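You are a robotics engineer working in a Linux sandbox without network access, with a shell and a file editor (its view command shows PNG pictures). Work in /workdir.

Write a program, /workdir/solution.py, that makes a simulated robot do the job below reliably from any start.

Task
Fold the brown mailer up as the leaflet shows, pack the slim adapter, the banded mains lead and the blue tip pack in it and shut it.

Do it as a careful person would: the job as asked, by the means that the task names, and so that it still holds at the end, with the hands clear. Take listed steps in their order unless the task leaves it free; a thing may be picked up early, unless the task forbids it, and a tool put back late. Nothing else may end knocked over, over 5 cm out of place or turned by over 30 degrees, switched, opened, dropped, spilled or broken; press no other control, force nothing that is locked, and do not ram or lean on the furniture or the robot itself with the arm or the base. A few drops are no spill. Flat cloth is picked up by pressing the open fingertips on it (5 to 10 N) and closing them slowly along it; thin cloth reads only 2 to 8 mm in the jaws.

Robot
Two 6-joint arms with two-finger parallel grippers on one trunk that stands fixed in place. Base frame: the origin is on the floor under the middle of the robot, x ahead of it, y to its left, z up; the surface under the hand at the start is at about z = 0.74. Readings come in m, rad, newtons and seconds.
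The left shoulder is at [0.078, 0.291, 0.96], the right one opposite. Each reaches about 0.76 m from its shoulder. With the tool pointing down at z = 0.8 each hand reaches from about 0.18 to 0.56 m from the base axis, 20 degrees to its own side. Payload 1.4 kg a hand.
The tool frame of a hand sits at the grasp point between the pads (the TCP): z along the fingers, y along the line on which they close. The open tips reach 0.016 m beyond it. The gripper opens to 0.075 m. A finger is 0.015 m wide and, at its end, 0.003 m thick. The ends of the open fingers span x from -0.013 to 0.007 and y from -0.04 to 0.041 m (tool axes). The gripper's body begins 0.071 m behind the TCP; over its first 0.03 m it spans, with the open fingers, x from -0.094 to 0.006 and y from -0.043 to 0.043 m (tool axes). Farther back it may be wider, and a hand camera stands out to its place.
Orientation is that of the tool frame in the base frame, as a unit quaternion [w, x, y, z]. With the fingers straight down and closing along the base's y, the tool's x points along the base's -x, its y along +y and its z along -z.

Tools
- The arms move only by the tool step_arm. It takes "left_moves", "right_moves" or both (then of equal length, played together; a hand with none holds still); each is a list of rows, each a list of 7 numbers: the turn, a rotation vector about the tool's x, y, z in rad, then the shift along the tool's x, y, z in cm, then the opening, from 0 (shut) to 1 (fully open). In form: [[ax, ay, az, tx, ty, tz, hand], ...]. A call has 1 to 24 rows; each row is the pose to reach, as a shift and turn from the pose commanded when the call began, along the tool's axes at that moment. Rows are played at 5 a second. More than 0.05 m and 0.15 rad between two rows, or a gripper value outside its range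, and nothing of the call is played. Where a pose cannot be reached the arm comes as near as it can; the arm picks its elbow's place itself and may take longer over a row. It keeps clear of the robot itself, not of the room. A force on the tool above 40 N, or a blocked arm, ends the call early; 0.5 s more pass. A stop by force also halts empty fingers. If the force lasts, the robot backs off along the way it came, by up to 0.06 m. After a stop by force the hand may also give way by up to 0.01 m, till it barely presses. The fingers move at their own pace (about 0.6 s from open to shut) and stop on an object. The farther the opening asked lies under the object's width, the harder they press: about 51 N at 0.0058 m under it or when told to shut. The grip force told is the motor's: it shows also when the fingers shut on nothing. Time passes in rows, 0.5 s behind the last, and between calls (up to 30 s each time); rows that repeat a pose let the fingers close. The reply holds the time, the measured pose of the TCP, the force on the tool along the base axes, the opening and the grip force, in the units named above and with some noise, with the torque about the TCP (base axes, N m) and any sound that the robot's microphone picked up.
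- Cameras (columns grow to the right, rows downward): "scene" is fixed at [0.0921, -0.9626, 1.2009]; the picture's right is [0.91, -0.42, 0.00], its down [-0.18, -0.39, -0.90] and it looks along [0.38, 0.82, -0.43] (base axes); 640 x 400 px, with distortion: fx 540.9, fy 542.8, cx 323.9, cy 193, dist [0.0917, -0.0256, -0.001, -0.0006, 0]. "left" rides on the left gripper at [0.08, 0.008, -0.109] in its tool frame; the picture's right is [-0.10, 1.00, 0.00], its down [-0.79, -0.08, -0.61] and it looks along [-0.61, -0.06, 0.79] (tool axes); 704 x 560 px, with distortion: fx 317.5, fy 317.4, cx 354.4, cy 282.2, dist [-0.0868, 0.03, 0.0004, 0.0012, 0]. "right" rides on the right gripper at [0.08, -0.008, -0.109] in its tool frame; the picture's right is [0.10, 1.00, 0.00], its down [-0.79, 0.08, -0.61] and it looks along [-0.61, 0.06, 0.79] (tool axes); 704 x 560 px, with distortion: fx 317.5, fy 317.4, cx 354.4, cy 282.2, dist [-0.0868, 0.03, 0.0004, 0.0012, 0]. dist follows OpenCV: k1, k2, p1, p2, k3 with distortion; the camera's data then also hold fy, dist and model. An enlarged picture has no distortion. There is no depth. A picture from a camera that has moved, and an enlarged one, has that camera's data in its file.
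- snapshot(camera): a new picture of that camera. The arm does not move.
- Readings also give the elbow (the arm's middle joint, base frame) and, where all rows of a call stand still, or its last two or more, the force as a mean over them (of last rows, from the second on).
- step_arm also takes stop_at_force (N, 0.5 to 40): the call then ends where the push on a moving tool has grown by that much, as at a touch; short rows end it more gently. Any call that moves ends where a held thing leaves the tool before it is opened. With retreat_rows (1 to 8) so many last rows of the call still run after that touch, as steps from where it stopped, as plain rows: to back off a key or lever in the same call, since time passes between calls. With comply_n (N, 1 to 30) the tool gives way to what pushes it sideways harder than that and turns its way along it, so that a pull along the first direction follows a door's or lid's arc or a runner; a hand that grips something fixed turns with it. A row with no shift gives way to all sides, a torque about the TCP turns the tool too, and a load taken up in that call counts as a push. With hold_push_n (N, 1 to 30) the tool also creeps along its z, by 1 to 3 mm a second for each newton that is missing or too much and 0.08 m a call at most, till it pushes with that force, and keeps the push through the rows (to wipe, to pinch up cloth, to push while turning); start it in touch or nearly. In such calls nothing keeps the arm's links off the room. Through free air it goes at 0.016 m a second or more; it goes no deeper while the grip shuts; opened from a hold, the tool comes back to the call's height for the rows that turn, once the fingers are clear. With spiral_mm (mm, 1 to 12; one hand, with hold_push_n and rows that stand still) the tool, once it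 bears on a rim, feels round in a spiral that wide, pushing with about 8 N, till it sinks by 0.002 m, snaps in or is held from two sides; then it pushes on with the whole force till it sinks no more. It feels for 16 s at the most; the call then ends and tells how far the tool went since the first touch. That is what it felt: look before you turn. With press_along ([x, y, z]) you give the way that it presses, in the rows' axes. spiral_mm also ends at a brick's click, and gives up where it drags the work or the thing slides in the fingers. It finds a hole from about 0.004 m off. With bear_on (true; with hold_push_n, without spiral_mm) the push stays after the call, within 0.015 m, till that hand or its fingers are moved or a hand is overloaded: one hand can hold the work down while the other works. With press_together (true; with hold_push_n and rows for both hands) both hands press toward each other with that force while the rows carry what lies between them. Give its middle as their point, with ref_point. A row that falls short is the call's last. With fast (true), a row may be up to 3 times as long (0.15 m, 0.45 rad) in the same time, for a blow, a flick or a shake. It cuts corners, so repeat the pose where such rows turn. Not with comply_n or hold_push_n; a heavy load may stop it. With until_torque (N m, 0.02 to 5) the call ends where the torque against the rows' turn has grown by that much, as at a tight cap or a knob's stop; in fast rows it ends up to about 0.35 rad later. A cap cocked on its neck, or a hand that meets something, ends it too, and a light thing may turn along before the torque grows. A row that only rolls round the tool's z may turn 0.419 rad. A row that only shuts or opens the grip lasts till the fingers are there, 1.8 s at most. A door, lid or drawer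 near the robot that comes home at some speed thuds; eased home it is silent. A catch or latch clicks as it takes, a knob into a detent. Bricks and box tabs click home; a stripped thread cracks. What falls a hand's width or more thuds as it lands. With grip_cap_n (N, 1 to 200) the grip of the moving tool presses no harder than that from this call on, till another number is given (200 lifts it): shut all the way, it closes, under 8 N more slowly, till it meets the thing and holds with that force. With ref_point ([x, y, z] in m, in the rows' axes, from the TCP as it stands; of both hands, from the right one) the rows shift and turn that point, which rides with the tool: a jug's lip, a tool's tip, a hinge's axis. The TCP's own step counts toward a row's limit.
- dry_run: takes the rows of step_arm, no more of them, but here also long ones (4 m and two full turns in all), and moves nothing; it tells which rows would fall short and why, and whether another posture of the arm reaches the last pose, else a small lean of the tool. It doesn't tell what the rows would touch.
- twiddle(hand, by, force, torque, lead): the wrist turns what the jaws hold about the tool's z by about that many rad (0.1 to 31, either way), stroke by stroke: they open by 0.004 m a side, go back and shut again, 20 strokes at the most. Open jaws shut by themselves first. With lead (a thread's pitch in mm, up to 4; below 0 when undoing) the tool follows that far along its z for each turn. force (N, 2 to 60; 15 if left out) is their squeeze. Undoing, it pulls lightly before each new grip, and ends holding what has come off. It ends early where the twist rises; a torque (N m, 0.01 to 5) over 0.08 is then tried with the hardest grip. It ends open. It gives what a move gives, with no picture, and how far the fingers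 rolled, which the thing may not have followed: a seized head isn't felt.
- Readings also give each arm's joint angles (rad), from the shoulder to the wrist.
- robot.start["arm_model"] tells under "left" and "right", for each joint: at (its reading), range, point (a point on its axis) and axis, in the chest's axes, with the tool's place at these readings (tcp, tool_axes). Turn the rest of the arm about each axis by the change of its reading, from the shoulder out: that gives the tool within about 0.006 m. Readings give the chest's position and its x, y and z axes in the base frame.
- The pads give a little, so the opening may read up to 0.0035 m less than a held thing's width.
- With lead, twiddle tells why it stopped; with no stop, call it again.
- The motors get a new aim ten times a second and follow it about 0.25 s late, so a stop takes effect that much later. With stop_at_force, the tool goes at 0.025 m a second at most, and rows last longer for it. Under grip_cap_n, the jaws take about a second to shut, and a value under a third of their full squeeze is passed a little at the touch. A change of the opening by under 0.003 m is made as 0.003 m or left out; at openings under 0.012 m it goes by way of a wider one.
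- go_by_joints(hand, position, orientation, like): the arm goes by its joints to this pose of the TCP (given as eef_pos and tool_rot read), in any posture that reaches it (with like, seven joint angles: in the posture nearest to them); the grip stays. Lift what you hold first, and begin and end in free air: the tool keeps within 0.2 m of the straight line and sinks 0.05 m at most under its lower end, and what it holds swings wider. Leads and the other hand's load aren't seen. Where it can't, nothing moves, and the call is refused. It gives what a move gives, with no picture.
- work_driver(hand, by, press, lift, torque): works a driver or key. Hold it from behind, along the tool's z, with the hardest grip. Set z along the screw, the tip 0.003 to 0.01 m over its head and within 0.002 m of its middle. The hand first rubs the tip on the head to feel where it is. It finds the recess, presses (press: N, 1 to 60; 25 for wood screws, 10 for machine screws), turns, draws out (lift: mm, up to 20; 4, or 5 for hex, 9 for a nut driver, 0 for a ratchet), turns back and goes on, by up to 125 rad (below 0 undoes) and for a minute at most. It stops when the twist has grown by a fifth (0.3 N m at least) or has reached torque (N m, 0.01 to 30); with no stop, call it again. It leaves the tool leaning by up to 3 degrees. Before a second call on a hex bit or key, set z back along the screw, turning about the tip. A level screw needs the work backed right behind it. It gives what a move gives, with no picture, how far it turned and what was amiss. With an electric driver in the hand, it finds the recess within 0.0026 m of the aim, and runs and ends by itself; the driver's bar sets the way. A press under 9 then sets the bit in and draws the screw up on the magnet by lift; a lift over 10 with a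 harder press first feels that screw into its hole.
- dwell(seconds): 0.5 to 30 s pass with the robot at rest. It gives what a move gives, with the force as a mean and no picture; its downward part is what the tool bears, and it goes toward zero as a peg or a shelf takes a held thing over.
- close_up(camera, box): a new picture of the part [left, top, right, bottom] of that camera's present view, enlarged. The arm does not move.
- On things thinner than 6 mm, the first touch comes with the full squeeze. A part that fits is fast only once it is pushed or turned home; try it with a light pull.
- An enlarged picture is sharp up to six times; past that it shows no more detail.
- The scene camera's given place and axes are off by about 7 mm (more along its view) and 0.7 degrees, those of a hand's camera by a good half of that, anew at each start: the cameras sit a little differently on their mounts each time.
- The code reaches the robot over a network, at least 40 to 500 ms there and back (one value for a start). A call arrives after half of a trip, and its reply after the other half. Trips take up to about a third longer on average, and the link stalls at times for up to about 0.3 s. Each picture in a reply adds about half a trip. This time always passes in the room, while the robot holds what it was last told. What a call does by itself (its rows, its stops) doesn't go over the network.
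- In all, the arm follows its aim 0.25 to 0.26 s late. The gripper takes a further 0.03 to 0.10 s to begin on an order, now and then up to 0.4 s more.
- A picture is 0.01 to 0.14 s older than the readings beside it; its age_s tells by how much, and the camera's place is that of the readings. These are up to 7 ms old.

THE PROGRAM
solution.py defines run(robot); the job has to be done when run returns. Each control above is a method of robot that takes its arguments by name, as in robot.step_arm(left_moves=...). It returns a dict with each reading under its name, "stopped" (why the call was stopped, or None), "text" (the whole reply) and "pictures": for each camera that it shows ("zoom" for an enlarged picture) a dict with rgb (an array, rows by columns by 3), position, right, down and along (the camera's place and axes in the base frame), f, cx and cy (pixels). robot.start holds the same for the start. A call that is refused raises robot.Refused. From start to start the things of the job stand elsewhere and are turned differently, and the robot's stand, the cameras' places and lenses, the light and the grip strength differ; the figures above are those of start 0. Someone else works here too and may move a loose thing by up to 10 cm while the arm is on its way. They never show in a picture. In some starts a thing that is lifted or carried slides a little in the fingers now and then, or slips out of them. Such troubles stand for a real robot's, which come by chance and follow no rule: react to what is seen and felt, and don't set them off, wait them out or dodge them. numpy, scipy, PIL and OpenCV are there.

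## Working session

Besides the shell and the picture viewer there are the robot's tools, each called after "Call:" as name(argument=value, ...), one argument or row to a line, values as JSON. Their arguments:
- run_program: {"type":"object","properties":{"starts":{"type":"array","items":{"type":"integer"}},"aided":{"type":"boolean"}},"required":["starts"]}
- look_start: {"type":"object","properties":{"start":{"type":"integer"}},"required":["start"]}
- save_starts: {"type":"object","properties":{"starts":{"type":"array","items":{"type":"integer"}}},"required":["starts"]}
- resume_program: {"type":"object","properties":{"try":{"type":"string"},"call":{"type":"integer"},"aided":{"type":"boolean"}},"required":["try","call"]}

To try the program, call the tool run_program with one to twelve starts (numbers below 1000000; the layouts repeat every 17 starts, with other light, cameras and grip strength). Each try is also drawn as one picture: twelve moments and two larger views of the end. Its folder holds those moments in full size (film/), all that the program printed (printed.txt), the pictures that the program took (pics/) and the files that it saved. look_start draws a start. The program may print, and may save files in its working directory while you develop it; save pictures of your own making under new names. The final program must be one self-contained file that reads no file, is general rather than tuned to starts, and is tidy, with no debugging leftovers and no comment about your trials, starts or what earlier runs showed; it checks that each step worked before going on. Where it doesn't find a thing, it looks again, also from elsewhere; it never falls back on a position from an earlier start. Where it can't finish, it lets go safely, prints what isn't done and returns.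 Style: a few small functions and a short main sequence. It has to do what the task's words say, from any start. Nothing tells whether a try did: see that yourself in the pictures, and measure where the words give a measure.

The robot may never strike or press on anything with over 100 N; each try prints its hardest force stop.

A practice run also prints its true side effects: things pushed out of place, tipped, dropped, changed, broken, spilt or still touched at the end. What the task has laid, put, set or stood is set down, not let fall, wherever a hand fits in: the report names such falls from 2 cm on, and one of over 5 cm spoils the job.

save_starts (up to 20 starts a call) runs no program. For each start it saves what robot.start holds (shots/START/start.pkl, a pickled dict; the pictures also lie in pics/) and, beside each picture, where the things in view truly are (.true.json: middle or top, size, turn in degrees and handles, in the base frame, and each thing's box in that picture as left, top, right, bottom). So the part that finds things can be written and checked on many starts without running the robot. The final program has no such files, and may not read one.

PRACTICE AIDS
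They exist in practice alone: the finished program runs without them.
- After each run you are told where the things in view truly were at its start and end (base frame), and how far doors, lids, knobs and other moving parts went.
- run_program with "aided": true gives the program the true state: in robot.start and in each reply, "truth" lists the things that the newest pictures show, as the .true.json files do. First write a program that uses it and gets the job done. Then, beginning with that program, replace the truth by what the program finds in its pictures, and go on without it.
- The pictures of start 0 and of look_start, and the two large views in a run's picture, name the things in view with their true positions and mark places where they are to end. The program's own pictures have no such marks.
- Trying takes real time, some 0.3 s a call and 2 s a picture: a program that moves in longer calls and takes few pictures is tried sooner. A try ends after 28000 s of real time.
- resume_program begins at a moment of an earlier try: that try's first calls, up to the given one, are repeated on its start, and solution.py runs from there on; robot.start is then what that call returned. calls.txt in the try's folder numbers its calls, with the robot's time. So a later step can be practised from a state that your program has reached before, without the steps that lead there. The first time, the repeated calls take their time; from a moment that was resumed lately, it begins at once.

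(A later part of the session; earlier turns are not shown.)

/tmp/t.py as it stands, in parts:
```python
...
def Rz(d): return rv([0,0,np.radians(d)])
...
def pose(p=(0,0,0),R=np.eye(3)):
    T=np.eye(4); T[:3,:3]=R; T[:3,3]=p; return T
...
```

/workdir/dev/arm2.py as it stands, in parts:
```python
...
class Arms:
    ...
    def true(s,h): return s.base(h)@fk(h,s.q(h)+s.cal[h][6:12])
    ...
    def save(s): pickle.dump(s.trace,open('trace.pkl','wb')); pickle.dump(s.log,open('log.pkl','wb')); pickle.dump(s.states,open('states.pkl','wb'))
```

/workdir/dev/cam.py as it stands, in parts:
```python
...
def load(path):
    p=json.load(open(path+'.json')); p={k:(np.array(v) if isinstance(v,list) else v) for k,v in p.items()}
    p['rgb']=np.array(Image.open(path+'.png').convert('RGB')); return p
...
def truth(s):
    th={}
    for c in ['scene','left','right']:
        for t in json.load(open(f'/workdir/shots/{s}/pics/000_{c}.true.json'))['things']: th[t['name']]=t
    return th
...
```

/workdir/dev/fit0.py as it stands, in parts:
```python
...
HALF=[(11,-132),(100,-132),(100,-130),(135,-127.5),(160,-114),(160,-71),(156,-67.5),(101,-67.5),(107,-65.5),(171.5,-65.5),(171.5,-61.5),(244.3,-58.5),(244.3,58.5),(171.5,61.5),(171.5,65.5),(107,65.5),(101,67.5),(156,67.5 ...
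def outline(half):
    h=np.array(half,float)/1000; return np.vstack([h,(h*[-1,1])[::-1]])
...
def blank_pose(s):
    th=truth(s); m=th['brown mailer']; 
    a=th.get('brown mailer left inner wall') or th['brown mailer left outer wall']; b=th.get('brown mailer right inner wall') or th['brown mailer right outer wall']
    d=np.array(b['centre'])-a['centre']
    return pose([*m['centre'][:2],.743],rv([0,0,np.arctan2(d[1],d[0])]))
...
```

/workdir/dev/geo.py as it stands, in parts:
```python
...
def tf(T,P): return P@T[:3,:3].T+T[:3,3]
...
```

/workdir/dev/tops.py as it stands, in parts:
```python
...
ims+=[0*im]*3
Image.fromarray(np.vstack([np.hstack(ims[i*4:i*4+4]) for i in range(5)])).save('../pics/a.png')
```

```bash
cd /workdir; cat dev/arm2.py; cat dev/exp.py; cat dev/cal_0.py
```

```text
def delta(x): return pose(x[:3],rv(x[3:6]))
def lerp(A,B,t):
    return pose(A[:3,3]+t*(B[:3,3]-A[:3,3]),A[:3,:3]@rv(t*logR(A[:3,:3].T@B[:3,:3])))
FR=np.array([.006,.032,.019,.021,.018,.013]); BIAS=np.array([0,-.003,-.008,.002,0,0]); KP=np.array([80,80,80,10,10,10.])
TIP=np.array([0,0,.014,1])
def jac(h,q):
    F=fk(h,q,True); s=SIDE[h]; p=(F[6]@TIP)[:3]
    ax=[-s*F[0][:3,2],F[1][:3,1],F[2][:3,1],F[3][:3,1],s*F[4][:3,0],s*F[5][:3,2]]
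    return np.array([np.cross(a,p-T[:3,3]) for a,T in zip(ax,F)]).T
class Arms:
    def __init__(s,robot,cal,state=None):
        s.robot=robot; s.r=robot.start; s.cal=cal
        s.cmd={h:read(s.r,h) for h in SIDE}; s.grip={h:min(1.,s.r[h+'_gripper_width']/.075) for h in SIDE}
        s.goal={h:s.true(h) for h in SIDE}; s.dir={h:np.zeros(6) for h in SIDE}; s.force={h:np.zeros(3) for h in SIDE}
        s.log=[]; s.trace=[]; s.n=0; s.states={}
        if state: s.cmd,s.grip,s.goal,s.dir,s.n=state[:5]
        if state and len(state)>5: s.force=state[5]
    def base(s,h):
        o=pose([.06,.3*SIDE[h],.96]); return o@delta(s.cal[h][:6])@inv(o)
    def q(s,h): return ik(h,read(s.r,h))
    def true(s,h): return s.base(h)@fk(h,s.q(h)+s.cal[h][6:12])
    def solve(s,h,T):
        q=ik(h,inv(s.base(h))@T); return None if q is None else q-s.cal[h][6:12]
    def push(s,h):
        """force that the tip exerts, from the joints' deflection"""
        q=s.q(h); tau=KP*(ik(h,s.cmd[h])-q-BIAS-.5*FR*s.dir[h]); w=1/(KP*FR)
        return np.linalg.lstsq(jac(h,q).T*w[:,None],tau*w,rcond=None)[0]
    def call(s,name,**k):
        r=getattr(s.robot,name)(**k); s.n+=1
        if 'left_eef_pos' in r:
            s.r=r
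            ex=[l for l in r['text'].split('\n') if not any(w in l[:32] for w in ('eef_pos','tool_rot','contact_force','mean force','ft_torque','gripper_','joint angles','_elbow','chest ','joints allow')) and not l.startswith('t: ')]
            if ex: print('   NOTE',s.n,ex)
        s.mark(); return r
    def mark(s): s.states[s.n]=(dict(s.cmd),dict(s.grip),dict(s.goal),dict(s.dir),s.n,dict(s.force))
    def move(s,paths,grip={},force={},step=.02,turn=.1,hold=1,least=1,relax=(),**opt):
        paths={h:(p if isinstance(p,list) else [p]) for h,p in paths.items()}
        N=max([len(p) for p in paths.values()]+[1])
        for h in {*force,*grip,*relax}-set(paths): paths[h]=[s.goal[h]]
        paths={h:p+p[-1:]*(N-len(p)) for h,p in paths.items()}
        goals=[]; prev=dict(s.goal)
        for i in range(N):
            n=least
            for h in paths:
                D=inv(prev[h])@paths[h][i]
                n=max(n,int(np.ceil(np.linalg.norm((D@TIP-TIP)[:3])/step)),int(np.ceil(np.linalg.norm(logR(D[:3,:3]))/turn)))
            o=pose(TIP[:3])
            goals+=[{h:lerp(prev[h]@o,paths[h][i]@o,(k+1)/n)@inv(o) for h in paths} for k in range(n)]
            prev.update({h:paths[h][i] for h in paths})
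        rows=[]; cmd=dict(s.cmd); dr=dict(s.dir); qp={h:s.solve(h,s.goal[h]) for h in paths}
        for i,goal in enumerate(goals):
            new={}; m=1; t=(i+1)/len(goals); F={h:s.force[h]*(1-t)+t*np.array(force.get(h,s.force[h])) for h in paths}
            for h in paths:
                q=s.solve(h,goal[h])
                if q is None or (q<LO).any() or (q>HI).any(): raise RuntimeError(f'unreachable {h} {i} {q} {goal[h][:3,3]}')
                dr[h]=s.dir[h]*(1-t) if h in relax else np.clip(dr[h]+(q-qp[h])/.003,-1,1); qp[h]=q
                new[h]=fk(h,np.clip(q+BIAS+FR*dr[h]+jac(h,q).T@F[h]/KP,LO,HI)); D=inv(cmd[h])@new[h]
                m=max(m,int(np.ceil(np.linalg.norm(D[:3,3])/.048)),int(np.ceil(np.linalg.norm(logR(D[:3,:3]))/.145)))
            for j in range(m): rows.append(({h:lerp(cmd[h],new[h],(j+1)/m) for h in paths},goal,dict(dr),F))
            cmd.update(new)
        rows+=[rows[-1]]*hold
        s.grip.update(grip)
        for a in range(0,len(rows),24):
            k={}; part=rows[a:a+24]
            for h in paths:
                Ci=inv(s.cmd[h]); k[h+'_moves']=[[*map(float,logR((Ci@c[0][h])[:3,:3])),*map(float,100*(Ci@c[0][h])[:3,3]),float(s.grip[h])] for c in part]
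            r=s.call('step_arm',**k,**opt)
            for a_,b_ in zip((s.cmd,s.goal,s.dir,s.force),part[-1]): a_.update(b_)
            if r['stopped']:
                print('STOPPED',r['stopped'])
                for h in paths: s.cmd[h]=read(r,h); s.goal[h]=s.true(h)
            s.mark(); s.trace.append((s.n,dict(s.cmd),{k:v for k,v in r.items() if k not in('pictures','text')}))
            if r['stopped']: break
        return r
    def dry(s,paths):
        k={}
        for h,P in paths.items():
            Ci=inv(s.cmd[h]); k[h+'_moves']=[[*map(float,logR((Ci@c)[:3,:3])),*map(float,100*(Ci@c)[:3,3]),float(s.grip[h])] for c in P]
        return s.call('dry_run',**k)['text']
    def snap(s,cam,tag=''):
        r=s.call('snapshot',camera=cam); p=r['pictures'][cam]
        s.log.append(dict(tag=tag,cam=cam,pic=p,r={k:v for k,v in s.r.items() if k not in('pictures','text','arm_model')},cmd=dict(s.cmd),truth=r.get('truth')))
        return r
    def zoom(s,box,name,cam='scene'):
        r=s.call('close_up',camera=cam,box=box); Image.fromarray(r['pictures']['zoom']['rgb']).save(name+'.png'); return r
    def save(s): pickle.dump(s.trace,open('trace.pkl','wb')); pickle.dump(s.log,open('log.pkl','wb')); pickle.dump(s.states,open('states.pkl','wb'))
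B=pose([.366,-.027,.740],Rz(-78))
def ori(az,lean=0,toward=0):
    """camera side at azimuth az; tool points `lean` degrees from straight down toward azimuth `toward`"""
    return Rz(toward)@Ry(-lean)@Rz(az-toward)@np.diag([1.,-1,-1])
def tip(x,y,z,R,off=(0,0,.014)):
    return B@pose(np.array([x,y,z])/1000-R@off,R)
SH={'brown mailer ':'','right ':'R','left ':'L','front ':'F','back ':'B','outer wall':'out','inner wall':'in','wall top':'top',' ':''}
def fB(*f): return B[:3,:3]@f
def state(A,r=None):
    r=r or A.r; out=[]
    for t in r.get('truth',[]):
        n=t['name']
        if n=='brown mailer':
            c=inv(B)@[*t['centre'],1]; out.insert(0,f"box {c[0]*1000:.0f},{c[1]*1000:.0f},{c[2]*1000:.0f} y{t['yaw']:.0f} t{t['tilt']}")
        elif 'now' in t and abs(t['now'])>.4:
            for a,b in SH.items(): n=n.replace(a,b)
            out.append(f"{n} {t['now']:.0f}")
    return ' | '.join(out)
def tippos(A,h,off=(0,0,.014)): return (1000*(inv(B)@A.true(h)@[*off,1])[:3]).round(1)
def rep(A,tag,*hs): print(A.n,tag,*[f"{h[0]}({','.join('%.1f'%v for v in tippos(A,h))}) P({','.join('%.1f'%v for v in B[:3,:3].T@A.push(h))})" for h in hs],'::',state(A))
def look(A,name,w=110,at=(0,0,30)):
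    p=A.robot.start['pictures']['scene'] if 'scene' in A.robot.start.get('pictures',{}) else SCENE
    d=(B@[*np.array(at)/1000,1])[:3]-p['position']; u=p['cx']+p['f']*(d@p['right'])/(d@p['along']); v=p['cy']+p['f']*(d@p['down'])/(d@p['along'])
    r=A.zoom([max(0,int(u-w)),max(0,int(v-w/1.6)),int(u+w),int(v+w/1.6)],f'z{A.n:03d}_{name}'); print('   look',name,state(A,r))
SCENE={'position':np.array([0.0921,-0.9626,1.2009]),'right':np.array([0.9055,-0.4243,0.]),'down':np.array([-0.1833,-0.3911,-0.9019]),'along':np.array([0.3827,0.8167,-0.4319]),'f':540.9,'cx':323.9,'cy':193.0}
def sync(A):
    """blank frame from the truth"""
    global B
    T={t['name']:t for t in A.r['truth']}; m=T['brown mailer']; yaw=np.radians(m['yaw'])
    for a,b in [('left outer wall','right outer wall')]:
        a,b='brown mailer '+a,'brown mailer '+b
        if a in T and b in T:
            d=np.array(T[b]['pivot'])-T[a]['pivot']; yaw=np.arctan2(d[1],d[0])
    B=pose([*m['centre'][:2],.740],rv([0,0,yaw])); print('   B',m['centre'],np.degrees(yaw).round(1))
def run(robot):
    A=Arms(robot,CAL,STATE)
    try:
        sync(A); main(A)
    finally: A.save()
CAL={'left': [-0.00448, 0.00049, -0.00152, 0.00469, -0.01305, 0.00044, -0.01107, 0.007, 0.00378, -0.02924, -0.05187, -0.10604, 0.00276, -0.00205, -0.00289, -0.00423, 0.00081, 0.00075], 'right': [0.02109, -0.0068, -0.00582, 0.00425, -0.01785, 0.00027, 0.00663, 0.02163, 0.0017, 0.08874, -0.00409, 0.05954, 0.0012, 0.00137, -0.00134, 0.00372, 0.00176, 0.00168]}
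CAL={h:np.array(x) for h,x in CAL.items()}
```

```bash
cd /workdir; cat dev/geo.py; cat dev/t1.py
```

```text
from base1 import *
from scipy.spatial import ConvexHull, cKDTree
def box(x,y,z): return np.array([[a,b,c] for a in x for b in y for c in z],float)
def cyl(a,b,r,n=12):
    a=np.array(a,float);b=np.array(b,float); d=(b-a)/np.linalg.norm(b-a); u=np.cross(d,[.3,.5,.8]); u/=np.linalg.norm(u); v=np.cross(d,u)
    c=[r*(np.cos(t)*u+np.sin(t)*v) for t in np.arange(n)*2*np.pi/n]; return np.vstack([a+c,b+c])
def finger(s,w):
    def sl(z,x0,t): return [[6.5,0,z],[6.5,t,z],[x0,0,z],[x0,min(t,4),z],[max(x0,-20),t,z]]
    L=[sl(15,-6,2),sl(-13,-30,6.5),sl(-37,-50,15),sl(-55,-80,22),sl(-58,-97,22),sl(-72,-97,23)]
    return [np.array(a+b,float)*[1,s,1]+[0,s*w,0] for a,b in zip(L[:-1],L[1:])]
def hand_parts(g):
    w=37.5*g
    return finger(1,w)+finger(-1,w)+[box((-94,6),(-43,43),(-101,-71)),cyl((-44,0,-100),(-44,0,-197),29),box((-90,-70),(-14,14),(-130,-100)),box((78,102),(-13,13),(-132,-108)),cyl((-20,0,-135),(85,0,-120),6,6)]
def tf(T,P): return P@T[:3,:3].T+T[:3,3]
def arm_parts(h,T,g):
    q=ik(h,T)
    P=[tf(T,p/1000) for p in hand_parts(g)]
    if q is None: return P
    F=fk(h,q,True)
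    P+=[tf(F[3],cyl((38,0,-74),(97,0,-74),31)/1000),tf(F[3],cyl((0,-34,0),(0,34,0),33)/1000),tf(F[3],box((-28,70),(-28,28),(-42,-30))/1000),cyl(tf(F[2],np.array([.03,0,.06])),F[3][:3,3],.028),cyl(F[1][:3,3],F[2][:3,3],.035)]
    return P
def cloud(parts,d=.005):
    out=[]
    for P in parts:
        H=ConvexHull(P,qhull_options='QJ')
        for a,b,c in P[H.simplices]:
            n=int(max(np.linalg.norm(b-a),np.linalg.norm(c-a),np.linalg.norm(c-b))/d)+1
            i,j=np.meshgrid(np.arange(n+1),np.arange(n+1)); k=i+j<=n
            out.append(a+i[k,None]/n*(b-a)+j[k,None]/n*(c-a))
    X=np.vstack(out); _,i=np.unique(np.round(X/d*1.5),axis=0,return_index=True); return X[i]
def gjk(P,Q):
    """distance of two convex hulls (Gilbert / Frank-Wolfe with line search)"""
    x=P.mean(0)-Q.mean(0); lo=0
    for _ in range(60):
        s=P[np.argmin(P@x)]-Q[np.argmax(Q@x)]; n=np.linalg.norm(x)
        if n<1e-4: return 0.
        lo=max(lo,s@x/n)
        if n-lo<3e-4: break
        d=s-x; x=x+np.clip(-(x@d)/(d@d),0,1)*d
    return max(lo,n-.002) if lo>0 else max(0,n-.002)
def gap(PA,PB):
    c=[]
    for i,P in enumerate(PA):
        for j,Q in enumerate(PB):
            c.append((np.linalg.norm(np.maximum(0,np.maximum(P.min(0)-Q.max(0),Q.min(0)-P.max(0)))),i,j))
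    best=(9,0,0)
    for b,i,j in sorted(c):
        if b>=best[0]: break
        best=min(best,(gjk(PA[i],PB[j]),i,j))
    return best
NAMES=['f+']*5+['f-']*5+['body','motor','box','cam','boom','j5','j4','brk','fore','upper']
PLATE=[box((-.2,.187),(-.42,.42),(.78,.86))]
PAN={'base':(None,None,[(-103,-64),(103,-64),(103,64),(-103,64)]),
 'F':('base',((0,-64),(-1,0)),[(-100,-64),(100,-64),(100,-132),(-100,-132)]),
 'B':('base',((0,64),(1,0)),[(-100,64),(100,64),(100,132),(-100,132)]),
 'lid':('B',((0,132),(1,0)),[(-92,132),(92,132),(92,256),(-92,256)]),
 'tuck':('lid',((0,256),(1,0)),[(-88,256),(88,256),(88,297),(85,309),(78,316),(67,318.5),(-67,318.5),(-78,316),(-85,309),(-88,297)])}
for n,s in(('R',1),('L',-1)):
    m=lambda P:[(s*x,y) for x,y in P]
    ear=[(100,67.5),(156,67.5),(160,71),(160,114),(135,127.5),(100,130)]
    PAN[n+'F']=('F',((100*s,0),(0,-s)),m([(x,-y) for x,y in ear])); PAN[n+'B']=('B',((100*s,0),(0,-s)),m(ear))
    PAN[n+'out']=('base',((103.2*s,0),(0,-s)),m([(103.2,-65.5),(171.3,-65.5),(171.3,65.5),(103.2,65.5)]))
    PAN[n+'top']=(n+'out',((171.3*s,0),(0,-s)),m([(171.3,-61.5),(178.2,-61.3),(178.2,61.3),(171.3,61.5)]))
    PAN[n+'in']=(n+'top',((178.2*s,0),(0,-s)),m([(178.2,-61.3),(244.3,-58.5),(244.3,58.5),(178.2,61.3)]))
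    PAN[n+'wing']=('lid',((91.9*s,0),(0,-s)),m([(92,136),(105,138),(117,145),(130,157),(142,173),(151.5,188),(151.5,229),(92,250)]))
def panel_T(ang):
    T={}
    for n,(par,hg,_) in PAN.items():
        if par is None: T[n]=np.eye(4); continue
        o=pose([hg[0][0]/1000,hg[0][1]/1000,.0015]); T[n]=T[par]@o@pose(R=rv(np.radians(ang.get(n,0))*np.array([*hg[1],0.])))@inv(o)
    return T
def panels(B,ang):
    T=panel_T(ang); return {n:tf(B@T[n],np.array([[x,y,z] for z in(0,3) for x,y in P[2]])/1000) for n,P in PAN.items()}
def render(items,eye,at,f=1500,size=(640,480)):
    z=np.array(at,float)-eye; z/=np.linalg.norm(z); x=np.cross(z,[0,0,1] if abs(z[2])<.99 else [1,0,0]); x/=np.linalg.norm(x); R=np.stack([x,np.cross(z,x),z],1)
    im=np.full((size[1],size[0],3),225,np.uint8); Z=np.zeros(im.shape[:2])
    for P,col in items:
        H=ConvexHull(P,qhull_options='QJ'); Y=(P-eye)@R; uv=Y[:,:2]/Y[:,2:]*f+np.array(size)/2
        for sidx,eq in zip(H.simplices,H.equations):
            if eq[:3]@eye+eq[3]<=0: continue
            t=uv[sidx]; x0,y0=np.maximum(np.floor(t.min(0)).astype(int),0); x1,y1=np.minimum(np.ceil(t.max(0)).astype(int)+1,size)
            if x1<=x0 or y1<=y0: continue
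            M=np.c_[t,np.ones(3)]
            if abs(np.linalg.det(M))<1e-6: continue
            U,V=np.meshgrid(np.arange(x0,x1),np.arange(y0,y1)); w=np.stack([U,V,U*0+1],-1)@inv(M); iz=w@(1/Y[sidx,2]); k=(w.min(-1)>=-1e-6)&(iz>Z[y0:y1,x0:x1])
            Z[y0:y1,x0:x1][k]=iz[k]; im[y0:y1,x0:x1][k]=np.array(col)*(.55+.45*abs(eq[:3]@[.25,.45,.86]))
    return im
def scene(B,ang,hands):
    it=[(P,(225,175,110) if n!='base' else (190,150,100)) for n,P in panels(B,ang).items()]
    for h,(T,g) in hands.items(): it+=[(P,(90,120,200) if h=='left' else (200,90,90)) for P in arm_parts(h,T,g)]
    return it
def check(B,ang,hands,tag=''):
    A={h:arm_parts(h,T,g) for h,(T,g) in hands.items()}; s=tag+' '; PP=panels(B,ang)
    for h,(T,g) in hands.items():
        q=ik(h,T); s+=f"{h[0]}: m{margin(h,T):.2f}"
        if q is not None and margin(h,T)<.25: s+=f"(j{np.argmin(np.minimum(q-LO,HI-q))+1})"
        d=gap(A[h][:-1],PLATE); s+=f" plate {d[0]*1000:.0f}" if d[0]<.03 else ''
        lo=min((p[:,2].min(),NAMES[i]) for i,p in enumerate(A[h]) if i>9); s+=f" low {lo[1]} {(lo[0]-.74)*1000:.0f}" if lo[0]<.765 else ''
        for n,P in PP.items():
            d=gap(A[h][:16],[P])
            if d[0]<.008: s+=f" {n}:{d[0]*1000:.0f}/{NAMES[d[1]]}{d[1]%5 if d[1]<10 else ''}"
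        s+='; '
    if len(A)==2: d=gap(A['left'],A['right']); s+=f"arms {d[0]*1000:.0f} {NAMES[d[1]]}-{NAMES[d[2]]}"
    print(s)
def ori(az,lean=0,toward=0): return Rz(toward)@Ry(-lean)@Rz(az-toward)@np.diag([1.,-1,-1])
def tipB(B,x,y,z,R,off=(0,0,.014)): return B@pose(np.array([x,y,z])/1000-R@off,R)
def aim(az,inward=0,back=0): return rv(np.radians([back,inward,0]))@Rz(az)@np.diag([1.,-1,-1])
def at(B,h,x,y,z,R,fy=0):
    s=-SIDE[h]; M=np.diag([s,1,1]); N=np.diag([1,s,1])
    p=np.array([x,y,z])/1000-R@[0,fy/1000,.014]
    return B@pose(M@p,M@R@N)
from geo import *
for x0,y0,yaw in [(.385,.02,-90),(.365,.02,-90)]:
    B=pose([x0,y0,.74],Rz(yaw)); print(x0)
    L=lambda *a,**k:at(B,'left',*a,**k); R=lambda *a,**k:at(B,'right',*a,**k)
    print((aim(-90)@[0,1,0]).round(),(aim(0)@[0,1,0]).round())
    for sg in (15,25):
        check(B,{},{'left':(L(155,205,0,aim(-90,12,sg),fy=-37.5),1),'right':(R(50,185,3,aim(-60,20,30)),0)},f'wing trick {sg}')
    hold=(R(80,-42,3,aim(-115,50,22)),0)
    check(B,{'Lwing':15},{'left':(L(160,200,4,aim(-110,45,20)),0),'right':hold},'wedge')
    check(B,{'Lwing':45},{'left':(L(98,190,4,aim(-110,45,20)),0),'right':hold},'wedge')
    for th,r,lid,o in [(20,115,5,aim(-105,48,15)),(45,95,10,aim(-100,50,10)),(70,70,10,aim(-90,50,0)),(90,55,10,aim(-90,50,0)),(130,55,10,aim(-90,45,0)),(160,55,10,aim(-90,35,0))]:
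        t=np.radians(th)
        check(B,{'Lwing':22,'B':th,'lid':lid},{'left':(L(72,64+r*np.cos(t)+7*np.sin(t),r*np.sin(t)-2*np.cos(t),o),0),'right':hold},f'B{th}')
    hold=(L(50,14,3,aim(0,30,0)),0)
    an={'B':87,'lid':5,'Lwing':22}
    check(B,an,{'right':(R(55,-138,0,aim(0,0,12),fy=37.5),1),'left':hold},'Ftrick')
    for th in (15,45,90,130,165):
        t=np.radians(th)
        check(B,{**an,'F':th},{'right':(R(55,-64-max(50*np.cos(t),0)*1.3-min(50*np.cos(t),0),50*np.sin(t)-8*np.cos(t),aim(0,0,12),fy=20),.53),'left':hold},f'F{th}')
```

View /workdir/pics/leaf.png

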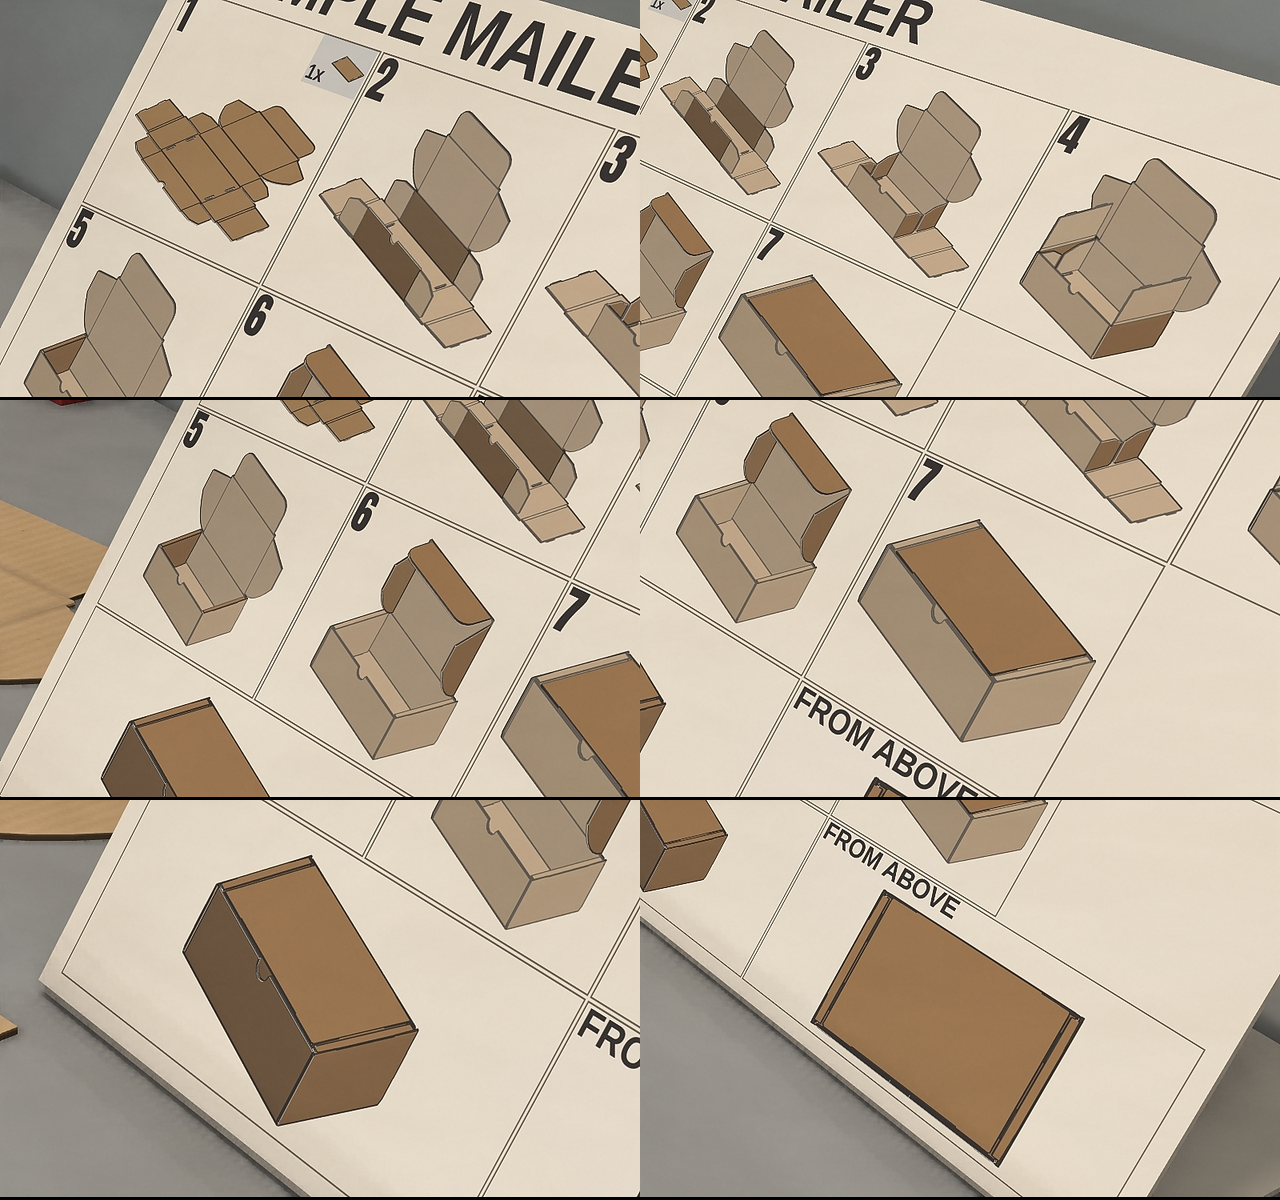

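View /workdir/start0/pics/000_scene.png

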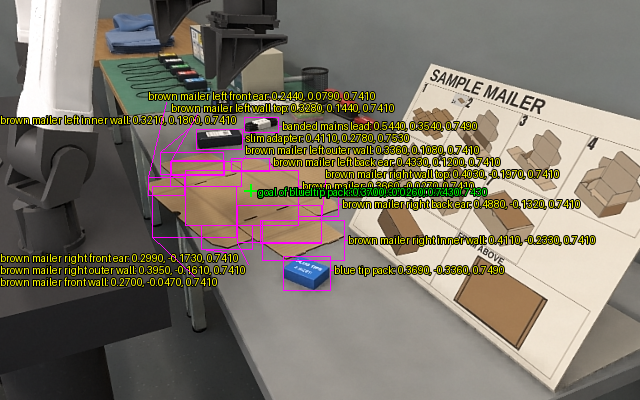

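```bash
cd /workdir; cat dev/fit0.py; cat dev/cal2.py; cat dev/cam.py; ls runs/023_start0; cat runs/023_start0/printed.txt | tail -30
```

```text
from cam import *
from base1 import *
from scipy.optimize import least_squares
from scipy import ndimage as ndi
HALF=[(11,-132),(100,-132),(100,-130),(135,-127.5),(160,-114),(160,-71),(156,-67.5),(101,-67.5),(107,-65.5),(171.5,-65.5),(171.5,-61.5),(244.3,-58.5),(244.3,58.5),(171.5,61.5),(171.5,65.5),(107,65.5),(101,67.5),(156,67.5),(160,71),(160,114),(135,127.5),(100,130),(93,136),(105,138),(117,145),(130,157),(142,173),(151.5,188),(151.5,229),(94,250),(88,256),(88,297),(85,309),(78,316),(67,318.5),(0,318.5)]
def outline(half):
    h=np.array(half,float)/1000; return np.vstack([h,(h*[-1,1])[::-1]])
def samples(poly,step=.006,skip=lambda p:False):
    P=[];N=[]
    for a,b in zip(poly[:-1],poly[1:]):
        L=np.linalg.norm(b-a)
        if L<.008: continue
        n=int(L/step)+1; t=(b-a)/L
        for k in range(n):
            p=a+(b-a)*(k+.5)/n
            if not skip(p): P.append([*p,0]); N.append([t[1],-t[0],0])
    return np.array(P),np.array(N)
def feat(rgb):
    f=rgb.astype(np.float32); return cv2.GaussianBlur(f[...,0]-f[...,2],(0,0),.8)
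def brown(rgb):
    f=cv2.GaussianBlur(rgb,(0,0),1).astype(np.float32); r,g,b=f[...,0],f[...,1],f[...,2]
    return ((r-b)/(r+1)>.24)&((r-g)/(r+1)>.07)&((r-g)/(r+1)<.33)&(r>70)
def pj(p,C,X): return proj(p,X,C[:3,:3],C[:3,3])
def handmask(p):
    g=cv2.GaussianBlur(p['rgb'],(0,0),1.5).astype(float); m=(g.max(2)<95)
    m[:235]=0; m=ndi.binary_opening(m,iterations=3); l,n=ndi.label(m); return ndi.binary_dilation(l==l[545,370],iterations=4)
def delta(x): return pose(x[:3],rv(x[3:]))
def fit(p,C,P,N,ranges=(40,25,15,8,4,3),mask=None):
    F=feat(p['rgb']); br=brown(p['rgb']); H,W=F.shape
    if mask is None: mask=handmask(p)
    for rg in ranges:
        uv=pj(p,C,P); t3=np.cross([0,0,1],N); tt=pj(p,C,P+.001*t3)-uv; nn=np.stack([tt[:,1],-tt[:,0]],1); nn/=np.linalg.norm(nn,axis=1)[:,None]
        nn*=np.sign(((pj(p,C,P+.001*N)-uv)*nn).sum(1))[:,None]
        Y=(P-C[:3,3])@C[:3,:3]
        ok=(Y[:,2]>.03)&(np.hypot(Y[:,0],Y[:,1])<1.6*Y[:,2])&(uv[:,0]>3)&(uv[:,0]<W-4)&(uv[:,1]>3)&(uv[:,1]<H-4)
        ss=np.arange(-rg-1,rg+1.01,.5); S=(uv[:,None]+ss[None,:,None]*nn[:,None]).astype(np.float32)
        v=cv2.remap(F,S[...,0],S[...,1],cv2.INTER_LINEAR,borderMode=cv2.BORDER_REPLICATE); mm=cv2.remap(mask.astype(np.uint8),S[...,0],S[...,1],cv2.INTER_NEAREST,borderValue=1)
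        g=(v[:,:-4]-v[:,4:])*(mm[:,2:-2]==0); k=g.argmax(1); gm=g.max(1); ok&=(gm>12)&(k>0)&(k<g.shape[1]-1)
        i=np.where(ok)[0]; k=k[i]; a,b,c=g[i,k-1],g[i,k],g[i,k+1]; d=ss[2:-2][k]+.25*(a-c)/np.minimum(a-2*b+c,-1e-6)
        tgt=uv[i]+d[:,None]*nn[i]
        res=lambda x:np.r_[((pj(p,C@delta(x),P[i])-tgt)*nn[i]).sum(1),x[:3]*20,x[3:]*5]
        x=least_squares(res,np.zeros(6),loss='cauchy',f_scale=max(.5,rg/6),x_scale=[.01]*3+[.03]*3).x
        r=res(x)[:-6]; C=C@delta(x)
    return C,(np.abs(r)<1.5).sum(),np.median(np.abs(r))
def blank_pose(s):
    th=truth(s); m=th['brown mailer']; 
    a=th.get('brown mailer left inner wall') or th['brown mailer left outer wall']; b=th.get('brown mailer right inner wall') or th['brown mailer right outer wall']
    d=np.array(b['centre'])-a['centre']
    return pose([*m['centre'][:2],.743],rv([0,0,np.arctan2(d[1],d[0])]))
def campose(p): R,t=camRT(p); return pose(t,R)
def rectC(p,C,res=.0005,img=None,xr=(-.26,.26),yr=(-.145,.33)):
    X,Y=np.meshgrid(np.arange(xr[0],xr[1],res),np.arange(yr[1],yr[0],-res)); uv=pj(p,C,np.stack([X,Y,0*X],-1)).astype(np.float32)
    return cv2.remap(p['rgb'] if img is None else img,uv[...,0],uv[...,1],cv2.INTER_CUBIC if img is None else cv2.INTER_NEAREST)
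def allsamples(step=.005):
    P,N=samples(outline(HALF),step,skip=lambda p:abs(p[0])>.24 and .02<abs(p[1])<.048)
    for sx in(1,-1):
        for sy in(1,-1):
            c=np.array([sx*.0969,sy*.0339]); q=c+np.array([(-1,-1),(-1,1),(1,1),(1,-1),(-1,-1)])*[.0024,.0134]
            a,b=samples(q,.003); P=np.vstack([P,a,[[*c+[d,e*.0134],0] for e in(1,-1) for d in(-.001,0,.001)]]); N=np.vstack([N,b,[[0,-e,0] for e in(1,-1) for d in(0,0,0)]])
    return P,N
def mount(h):
    s=SIDE[h]; R=np.array([[-.0975*s,.9952,0],[-.787,-.077*s,-.612],[-.609,-.0597*s,.791]]).T; u,_,vt=np.linalg.svd(R); return pose([.08,.008*s,-.109],u@vt)
if __name__=='__main__':
    P,N=samples(outline(HALF),skip=lambda p:abs(abs(p[1])-.065)<.004 and .1<abs(p[0])<.162)
    S=[]
    for s in range(17):
        B=blank_pose(s)
        for h in SIDE:
            p=load(f'../shots/{s}/pics/000_{h}'); C0=inv(B)@campose(p); C,n,e=fit(p,C0,P,N)
            print(s,h,n,round(e,2),end='; ')
            if n>90 and e<.8:
                im=rectC(p,C).astype(np.float16); m=rectC(p,C,img=(~handmask(p)).astype(np.uint8)); im/=np.median(im[560:760,420:620].reshape(-1,3),0); im[m==0]=np.nan; S+=[im[:,520:],im[:,520:0:-1]]
    M=np.stack([np.nanmedian(np.array([x[...,c] for x in S],dtype=np.float32),0) for c in range(3)],-1)
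    np.save('mean.npy',M)
from fit0 import *
exec(open('arm2.py').read())
out=pickle.load(open('cal0.pkl','rb'))
cal={}
for h in SIDE:
    D=[o for o in out if o[0]==h and o[1]>100]; o=pose([.06,.3*SIDE[h],.96])
    def res(x):
        R=[]
        for _,n,e,T,r in D:
            M=o@delta(x[:6])@inv(o)@fk(h,ik(h,read(r,h))+x[6:12])@mount(h)@delta(x[12:18])@inv(mount(h)); R+=[*(1000*(M-T)[:3,3]),*(np.degrees(logR(M[:3,:3]@T[:3,:3].T))*3)]
        return np.r_[R,x/np.r_[[.02]*3,[.01]*3,[.05]*6,[.003]*3,[.006]*3]]
    x=least_squares(res,np.zeros(18)).x; r=res(x)[:6*len(D)].reshape(-1,6); cal[h]=x
    print(h,r.std(0).round(1),(x[:3]*1000).round(1),np.degrees(x[3:12]).round(1),(x[12:15]*1000).round(1),np.degrees(x[15:]).round(2))
open('cal_0.py','w').write('CAL='+repr({h:np.round(x,5).tolist() for h,x in cal.items()})+'\nCAL={h:np.array(x) for h,x in CAL.items()}\n')
import numpy as np, cv2, json, pickle
from PIL import Image
def load(path):
    p=json.load(open(path+'.json')); p={k:(np.array(v) if isinstance(v,list) else v) for k,v in p.items()}
    p['rgb']=np.array(Image.open(path+'.png').convert('RGB')); return p
def camRT(p):
    R=np.stack([p['right'],p['down'],p['along']],1); u,s,vt=np.linalg.svd(R); return u@vt,np.array(p['position'],float)
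def proj(p,X,R=None,t=None):
    if R is None: R,t=camRT(p)
    Y=(np.asarray(X,float)-t)@R
    x=Y[...,0]/Y[...,2]; y=Y[...,1]/Y[...,2]
    k1,k2,p1,p2,k3=p.get('dist',np.zeros(5))
    r2=x*x+y*y; s=1+r2*(k1+r2*(k2+r2*k3))
    xd=x*s+2*p1*x*y+p2*(r2+2*x*x); yd=y*s+p1*(r2+2*y*y)+2*p2*x*y
    return np.stack([p['f']*xd+p['cx'],p.get('fy',p['f'])*yd+p['cy']],-1)
def truth(s):
    th={}
    for c in ['scene','left','right']:
        for t in json.load(open(f'/workdir/shots/{s}/pics/000_{c}.true.json'))['things']: th[t['name']]=t
    return th
def rect(p,c,yaw,xr=(-.33,.33),yr=(-.2,.4),res=.001,z=.743,R=None,t=None):
    xs=np.arange(xr[0],xr[1],res); ys=np.arange(yr[1],yr[0],-res)
    X,Y=np.meshgrid(xs,ys); a=np.radians(yaw)
    W=np.stack([c[0]+X*np.cos(a)-Y*np.sin(a),c[1]+X*np.sin(a)+Y*np.cos(a),0*X+z],-1)
    uv=proj(p,W,R,t).astype(np.float32)
    return cv2.remap(p['rgb'],uv[...,0],uv[...,1],cv2.INTER_CUBIC)
calls.txt
film
film.png
log.pkl
printed.txt
solution.py
states.pkl
trace.pkl
   B [0.388, -0.01, 0.741] -79.9
15 1 12 3 [  59.7 -134.9   -1. ] [  63.1 -131.     0.1] [  52.4 -117.1   16.6] [0.4 1.1 0.5] 0.9 | [  51.7 -116.1   17.4] 0.9
22 1 12 6 [  61.  -133.9   -1.1] [  64.  -125.9    0.7] [  63.4 -125.     8.8] [-0.3  3.6  2.5] 6.8 | [  63.3 -124.9    9.8] 7.5
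29 1 25 3 [  63.2 -137.7   -0.4] [  61.4 -126.6    2.4] [  48.4 -116.3   17.2] [ 0.9 -0.8  2.4] 0.0 | [  48.2 -116.1   17.8] 0.0
   NOTE 31 ["right hand out of reach, approached as far as the arm can: row 1 (row 1: the arm would meet the robot's body; short by 0.007 m and 0.035 rad)"]
36 0 15 3 [  59.7 -104.4   17.9] [ 51.1 -85.3  26.3] [ 49.1 -85.7  45.4] [-0.7 -3.  -7.2] 0.0 | [ 48.4 -85.4  46.1] 0.0
43 0 25 3 [  64.6 -108.8   14.2] [ 52.7 -90.9  24.6] [ 49.1 -89.9  46.8] [-0.2 -5.1 -6.1] 0.0 | [ 48.5 -89.7  47.3] 0.0
50 0 8 3 [  58.4 -102.1   18.7] [ 48.7 -77.2  27.7] [ 49.9 -81.4  44.7] [-0.9 -2.9 -8. ] 0.0 | [ 49.5 -81.   45.6] 0.0
51 end :: box 1,2,1 y-79 t0
```

```bash
cd /workdir; python3 -c "
import json
d=json.load(open('shots/0/pics/000_scene.true.json'))
for t in d['things']: print(t)
print({k:v for k,v in d.items() if k!='things'})
" | cut -c1-420; cat runs/010_start0/calls.txt | head -12 | cut -c1-200
```

```text
{'name': 'brown mailer', 'centre': [0.366, -0.027, 0.741], 'size': [0.206, 0.128, 0.003], 'yaw': -78.0, 'tilt': 0, 'foot_top_z': [0.74, 0.743], 'box': [185, 170, 298, 225]}
{'name': 'slim adapter', 'centre': [0.411, 0.278, 0.753], 'size': [0.104, 0.048, 0.026], 'yaw': -7.0, 'tilt': 0, 'foot_top_z': [0.74, 0.766], 'box': [196, 129, 242, 149]}
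{'name': 'brown mailer inside', 'top': [0.37, -0.026, 0.743], 'size': [0.162, 0.101], 'yaw': -78.0}
{'name': 'banded mains lead', 'centre': [0.544, 0.354, 0.749], 'size': [0.1, 0.032, 0.018], 'yaw': -165.0, 'tilt': 0, 'foot_top_z': [0.74, 0.758], 'box': [244, 117, 278, 132]}
{'name': 'blue tip pack', 'centre': [0.369, -0.336, 0.749], 'size': [0.055, 0.04, 0.018], 'yaw': -59.0, 'tilt': 0, 'foot_top_z': [0.74, 0.758], 'box': [283, 256, 330, 290]}
{'name': 'brown mailer right front ear', 'centre': [0.299, -0.173, 0.741], 'handles': [[0.308, -0.195, 0.741]], 'moves': 'turns', 'axis': [-0.98, -0.21, 0.0], 'pivot': [0.291, -0.145, 0.741], 'now': -0.0, 'shut_open': [90.0, 0.0], 'box': [201, 225, 252, 249]}
{'name': 'brown mailer right outer wall', 'centre': [0.395, -0.161, 0.741], 'moves': 'turns', 'axis': [-0.98, -0.21, 0.0], 'pivot': [0.388, -0.127, 0.741], 'now': 0.0, 'shut_open': [90.0, 0.0], 'box': [237, 205, 321, 242]}
{'name': 'brown mailer front wall', 'centre': [0.27, -0.047, 0.741], 'moves': 'turns', 'axis': [-0.21, 0.98, 0.0], 'pivot': [0.303, -0.04, 0.741], 'now': 0.0, 'shut_open': [90.0, 0.0], 'box': [152, 186, 236, 237]}
{'name': 'brown mailer left inner wall', 'centre': [0.321, 0.18, 0.741], 'handles': [[0.315, 0.205, 0.741]], 'moves': 'turns', 'axis': [0.98, 0.21, 0.0], 'pivot': [0.328, 0.147, 0.741], 'now': 0.0, 'shut_open': [90.0, 0.0], 'box': [160, 152, 223, 174]}
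{'name': 'brown mailer left wall top', 'centre': [0.328, 0.144, 0.741], 'moves': 'turns', 'axis': [0.98, 0.21, 0.0], 'pivot': [0.329, 0.141, 0.741], 'now': 0.0, 'shut_open': [90.0, 0.0], 'box': [171, 160, 224, 175]}
{'name': 'brown mailer right wall top', 'centre': [0.403, -0.197, 0.741], 'moves': 'turns', 'axis': [-0.98, -0.21, 0.0], 'pivot': [0.402, -0.194, 0.741], 'now': 0.0, 'shut_open': [90.0, 0.0], 'box': [260, 220, 321, 243]}
{'name': 'brown mailer left outer wall', 'centre': [0.336, 0.108, 0.741], 'moves': 'turns', 'axis': [0.98, 0.21, 0.0], 'pivot': [0.344, 0.074, 0.741], 'now': 0.0, 'shut_open': [90.0, 0.0], 'box': [170, 161, 241, 186]}
{'name': 'brown mailer left front ear', 'centre': [0.244, 0.079, 0.741], 'handles': [[0.243, 0.102, 0.741]], 'moves': 'turns', 'axis': [0.98, 0.21, 0.0], 'pivot': [0.248, 0.05, 0.741], 'now': -0.0, 'shut_open': [90.0, 0.0], 'box': [148, 177, 184, 195]}
{'name': 'brown mailer right inner wall', 'centre': [0.411, -0.233, 0.741], 'handles': [[0.417, -0.258, 0.741]], 'moves': 'turns', 'axis': [-0.98, -0.21, 0.0], 'pivot': [0.404, -0.201, 0.741], 'now': 0.0, 'shut_open': [90.0, 0.0], 'box': [262, 220, 344, 260]}
{'name': 'brown mailer right back ear', 'centre': [0.488, -0.132, 0.741], 'handles': [[0.489, -0.155, 0.741]], 'moves': 'turns', 'axis': [-0.98, -0.21, 0.0], 'pivot': [0.484, -0.103, 0.741], 'now': 0.0, 'shut_open': [90.0, 0.0], 'box': [298, 195, 338, 216]}
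{'name': 'brown mailer left back ear', 'centre': [0.433, 0.12, 0.741], 'handles': [[0.424, 0.142, 0.741]], 'moves': 'turns', 'axis': [0.98, 0.21, 0.0], 'pivot': [0.441, 0.092, 0.741], 'now': 0.0, 'shut_open': [90.0, 0.0], 'box': [231, 158, 269, 171]}
{'time_s': 0.0}
1 4.6 s step_arm
2 7.1 s step_arm
3 10.7 s step_arm
4 13.0 s step_arm
5 18.8 s step_arm
6 20.1 s step_arm
7 22.6 s step_arm
8 23.0 s close_up
9 24.9 s step_arm
10 26.4 s step_arm
11 27.9 s step_arm
12 29.5 s step_arm
```

```bash
cd /workdir/dev; cat > lay.py <<'EOF'
from fit0 import *
import geo
ims=[]
for s in range(17):
    im=np.full((330,400,3),235,np.uint8); th=truth(s); B=blank_pose(s)
    w=lambda P:np.round(np.c_[200-np.asarray(P)[:,1]*330,310-np.asarray(P)[:,0]*330]).astype(np.int32)
    o=outline(HALF); O=np.c_[o,0*o[:,0]]
    cv2.fillPoly(im,[w(geo.tf(B,O))],(220,170,110))
    cv2.polylines(im,[w(geo.tf(pose([.385,.02,0],Rz(-90)),O))],True,(0,150,0))
    for n,t in th.items():
        if n.startswith('brown mailer') or 'size' not in t: continue
        a,b=np.array(t['size'][:2])/2; P=geo.tf(pose([*t['centre']],Rz(t.get('yaw',0))),np.array([[a,b,0],[-a,b,0],[-a,-b,0],[a,-b,0]]))
        cv2.fillPoly(im,[w(P)],(40,80,220) if 'blue' in n else (20,20,20) if n in('slim adapter','banded mains lead') else (200,60,60))
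    cv2.putText(im,str(s),(5,20),0,.6,(0,0,0)); cv2.line(im,(0,310-62),(400,310-62),(150,150,150)); im[0]=im[:,0]=0
    ims.append(im)
ims+=[ims[0]*0]*3
Image.fromarray(np.vstack([np.hstack(ims[i:i+4]) for i in range(0,20,4)])).save('../pics/a.png'); print(list(th))
EOF
python3 lay.py
```

```text
['brown mailer', 'slim adapter', 'brown mailer inside', 'banded mains lead', 'blue tip pack', 'brown mailer left back ear', 'brown mailer right outer wall', 'brown mailer left wall top', 'brown mailer left inner wall', 'brown mailer left lid wing', 'brown mailer left outer wall', 'brown mailer right wall top', 'brown mailer right back ear', 'brown mailer right inner wall', 'brown mailer right front ear', 'brown mailer back wall']
```

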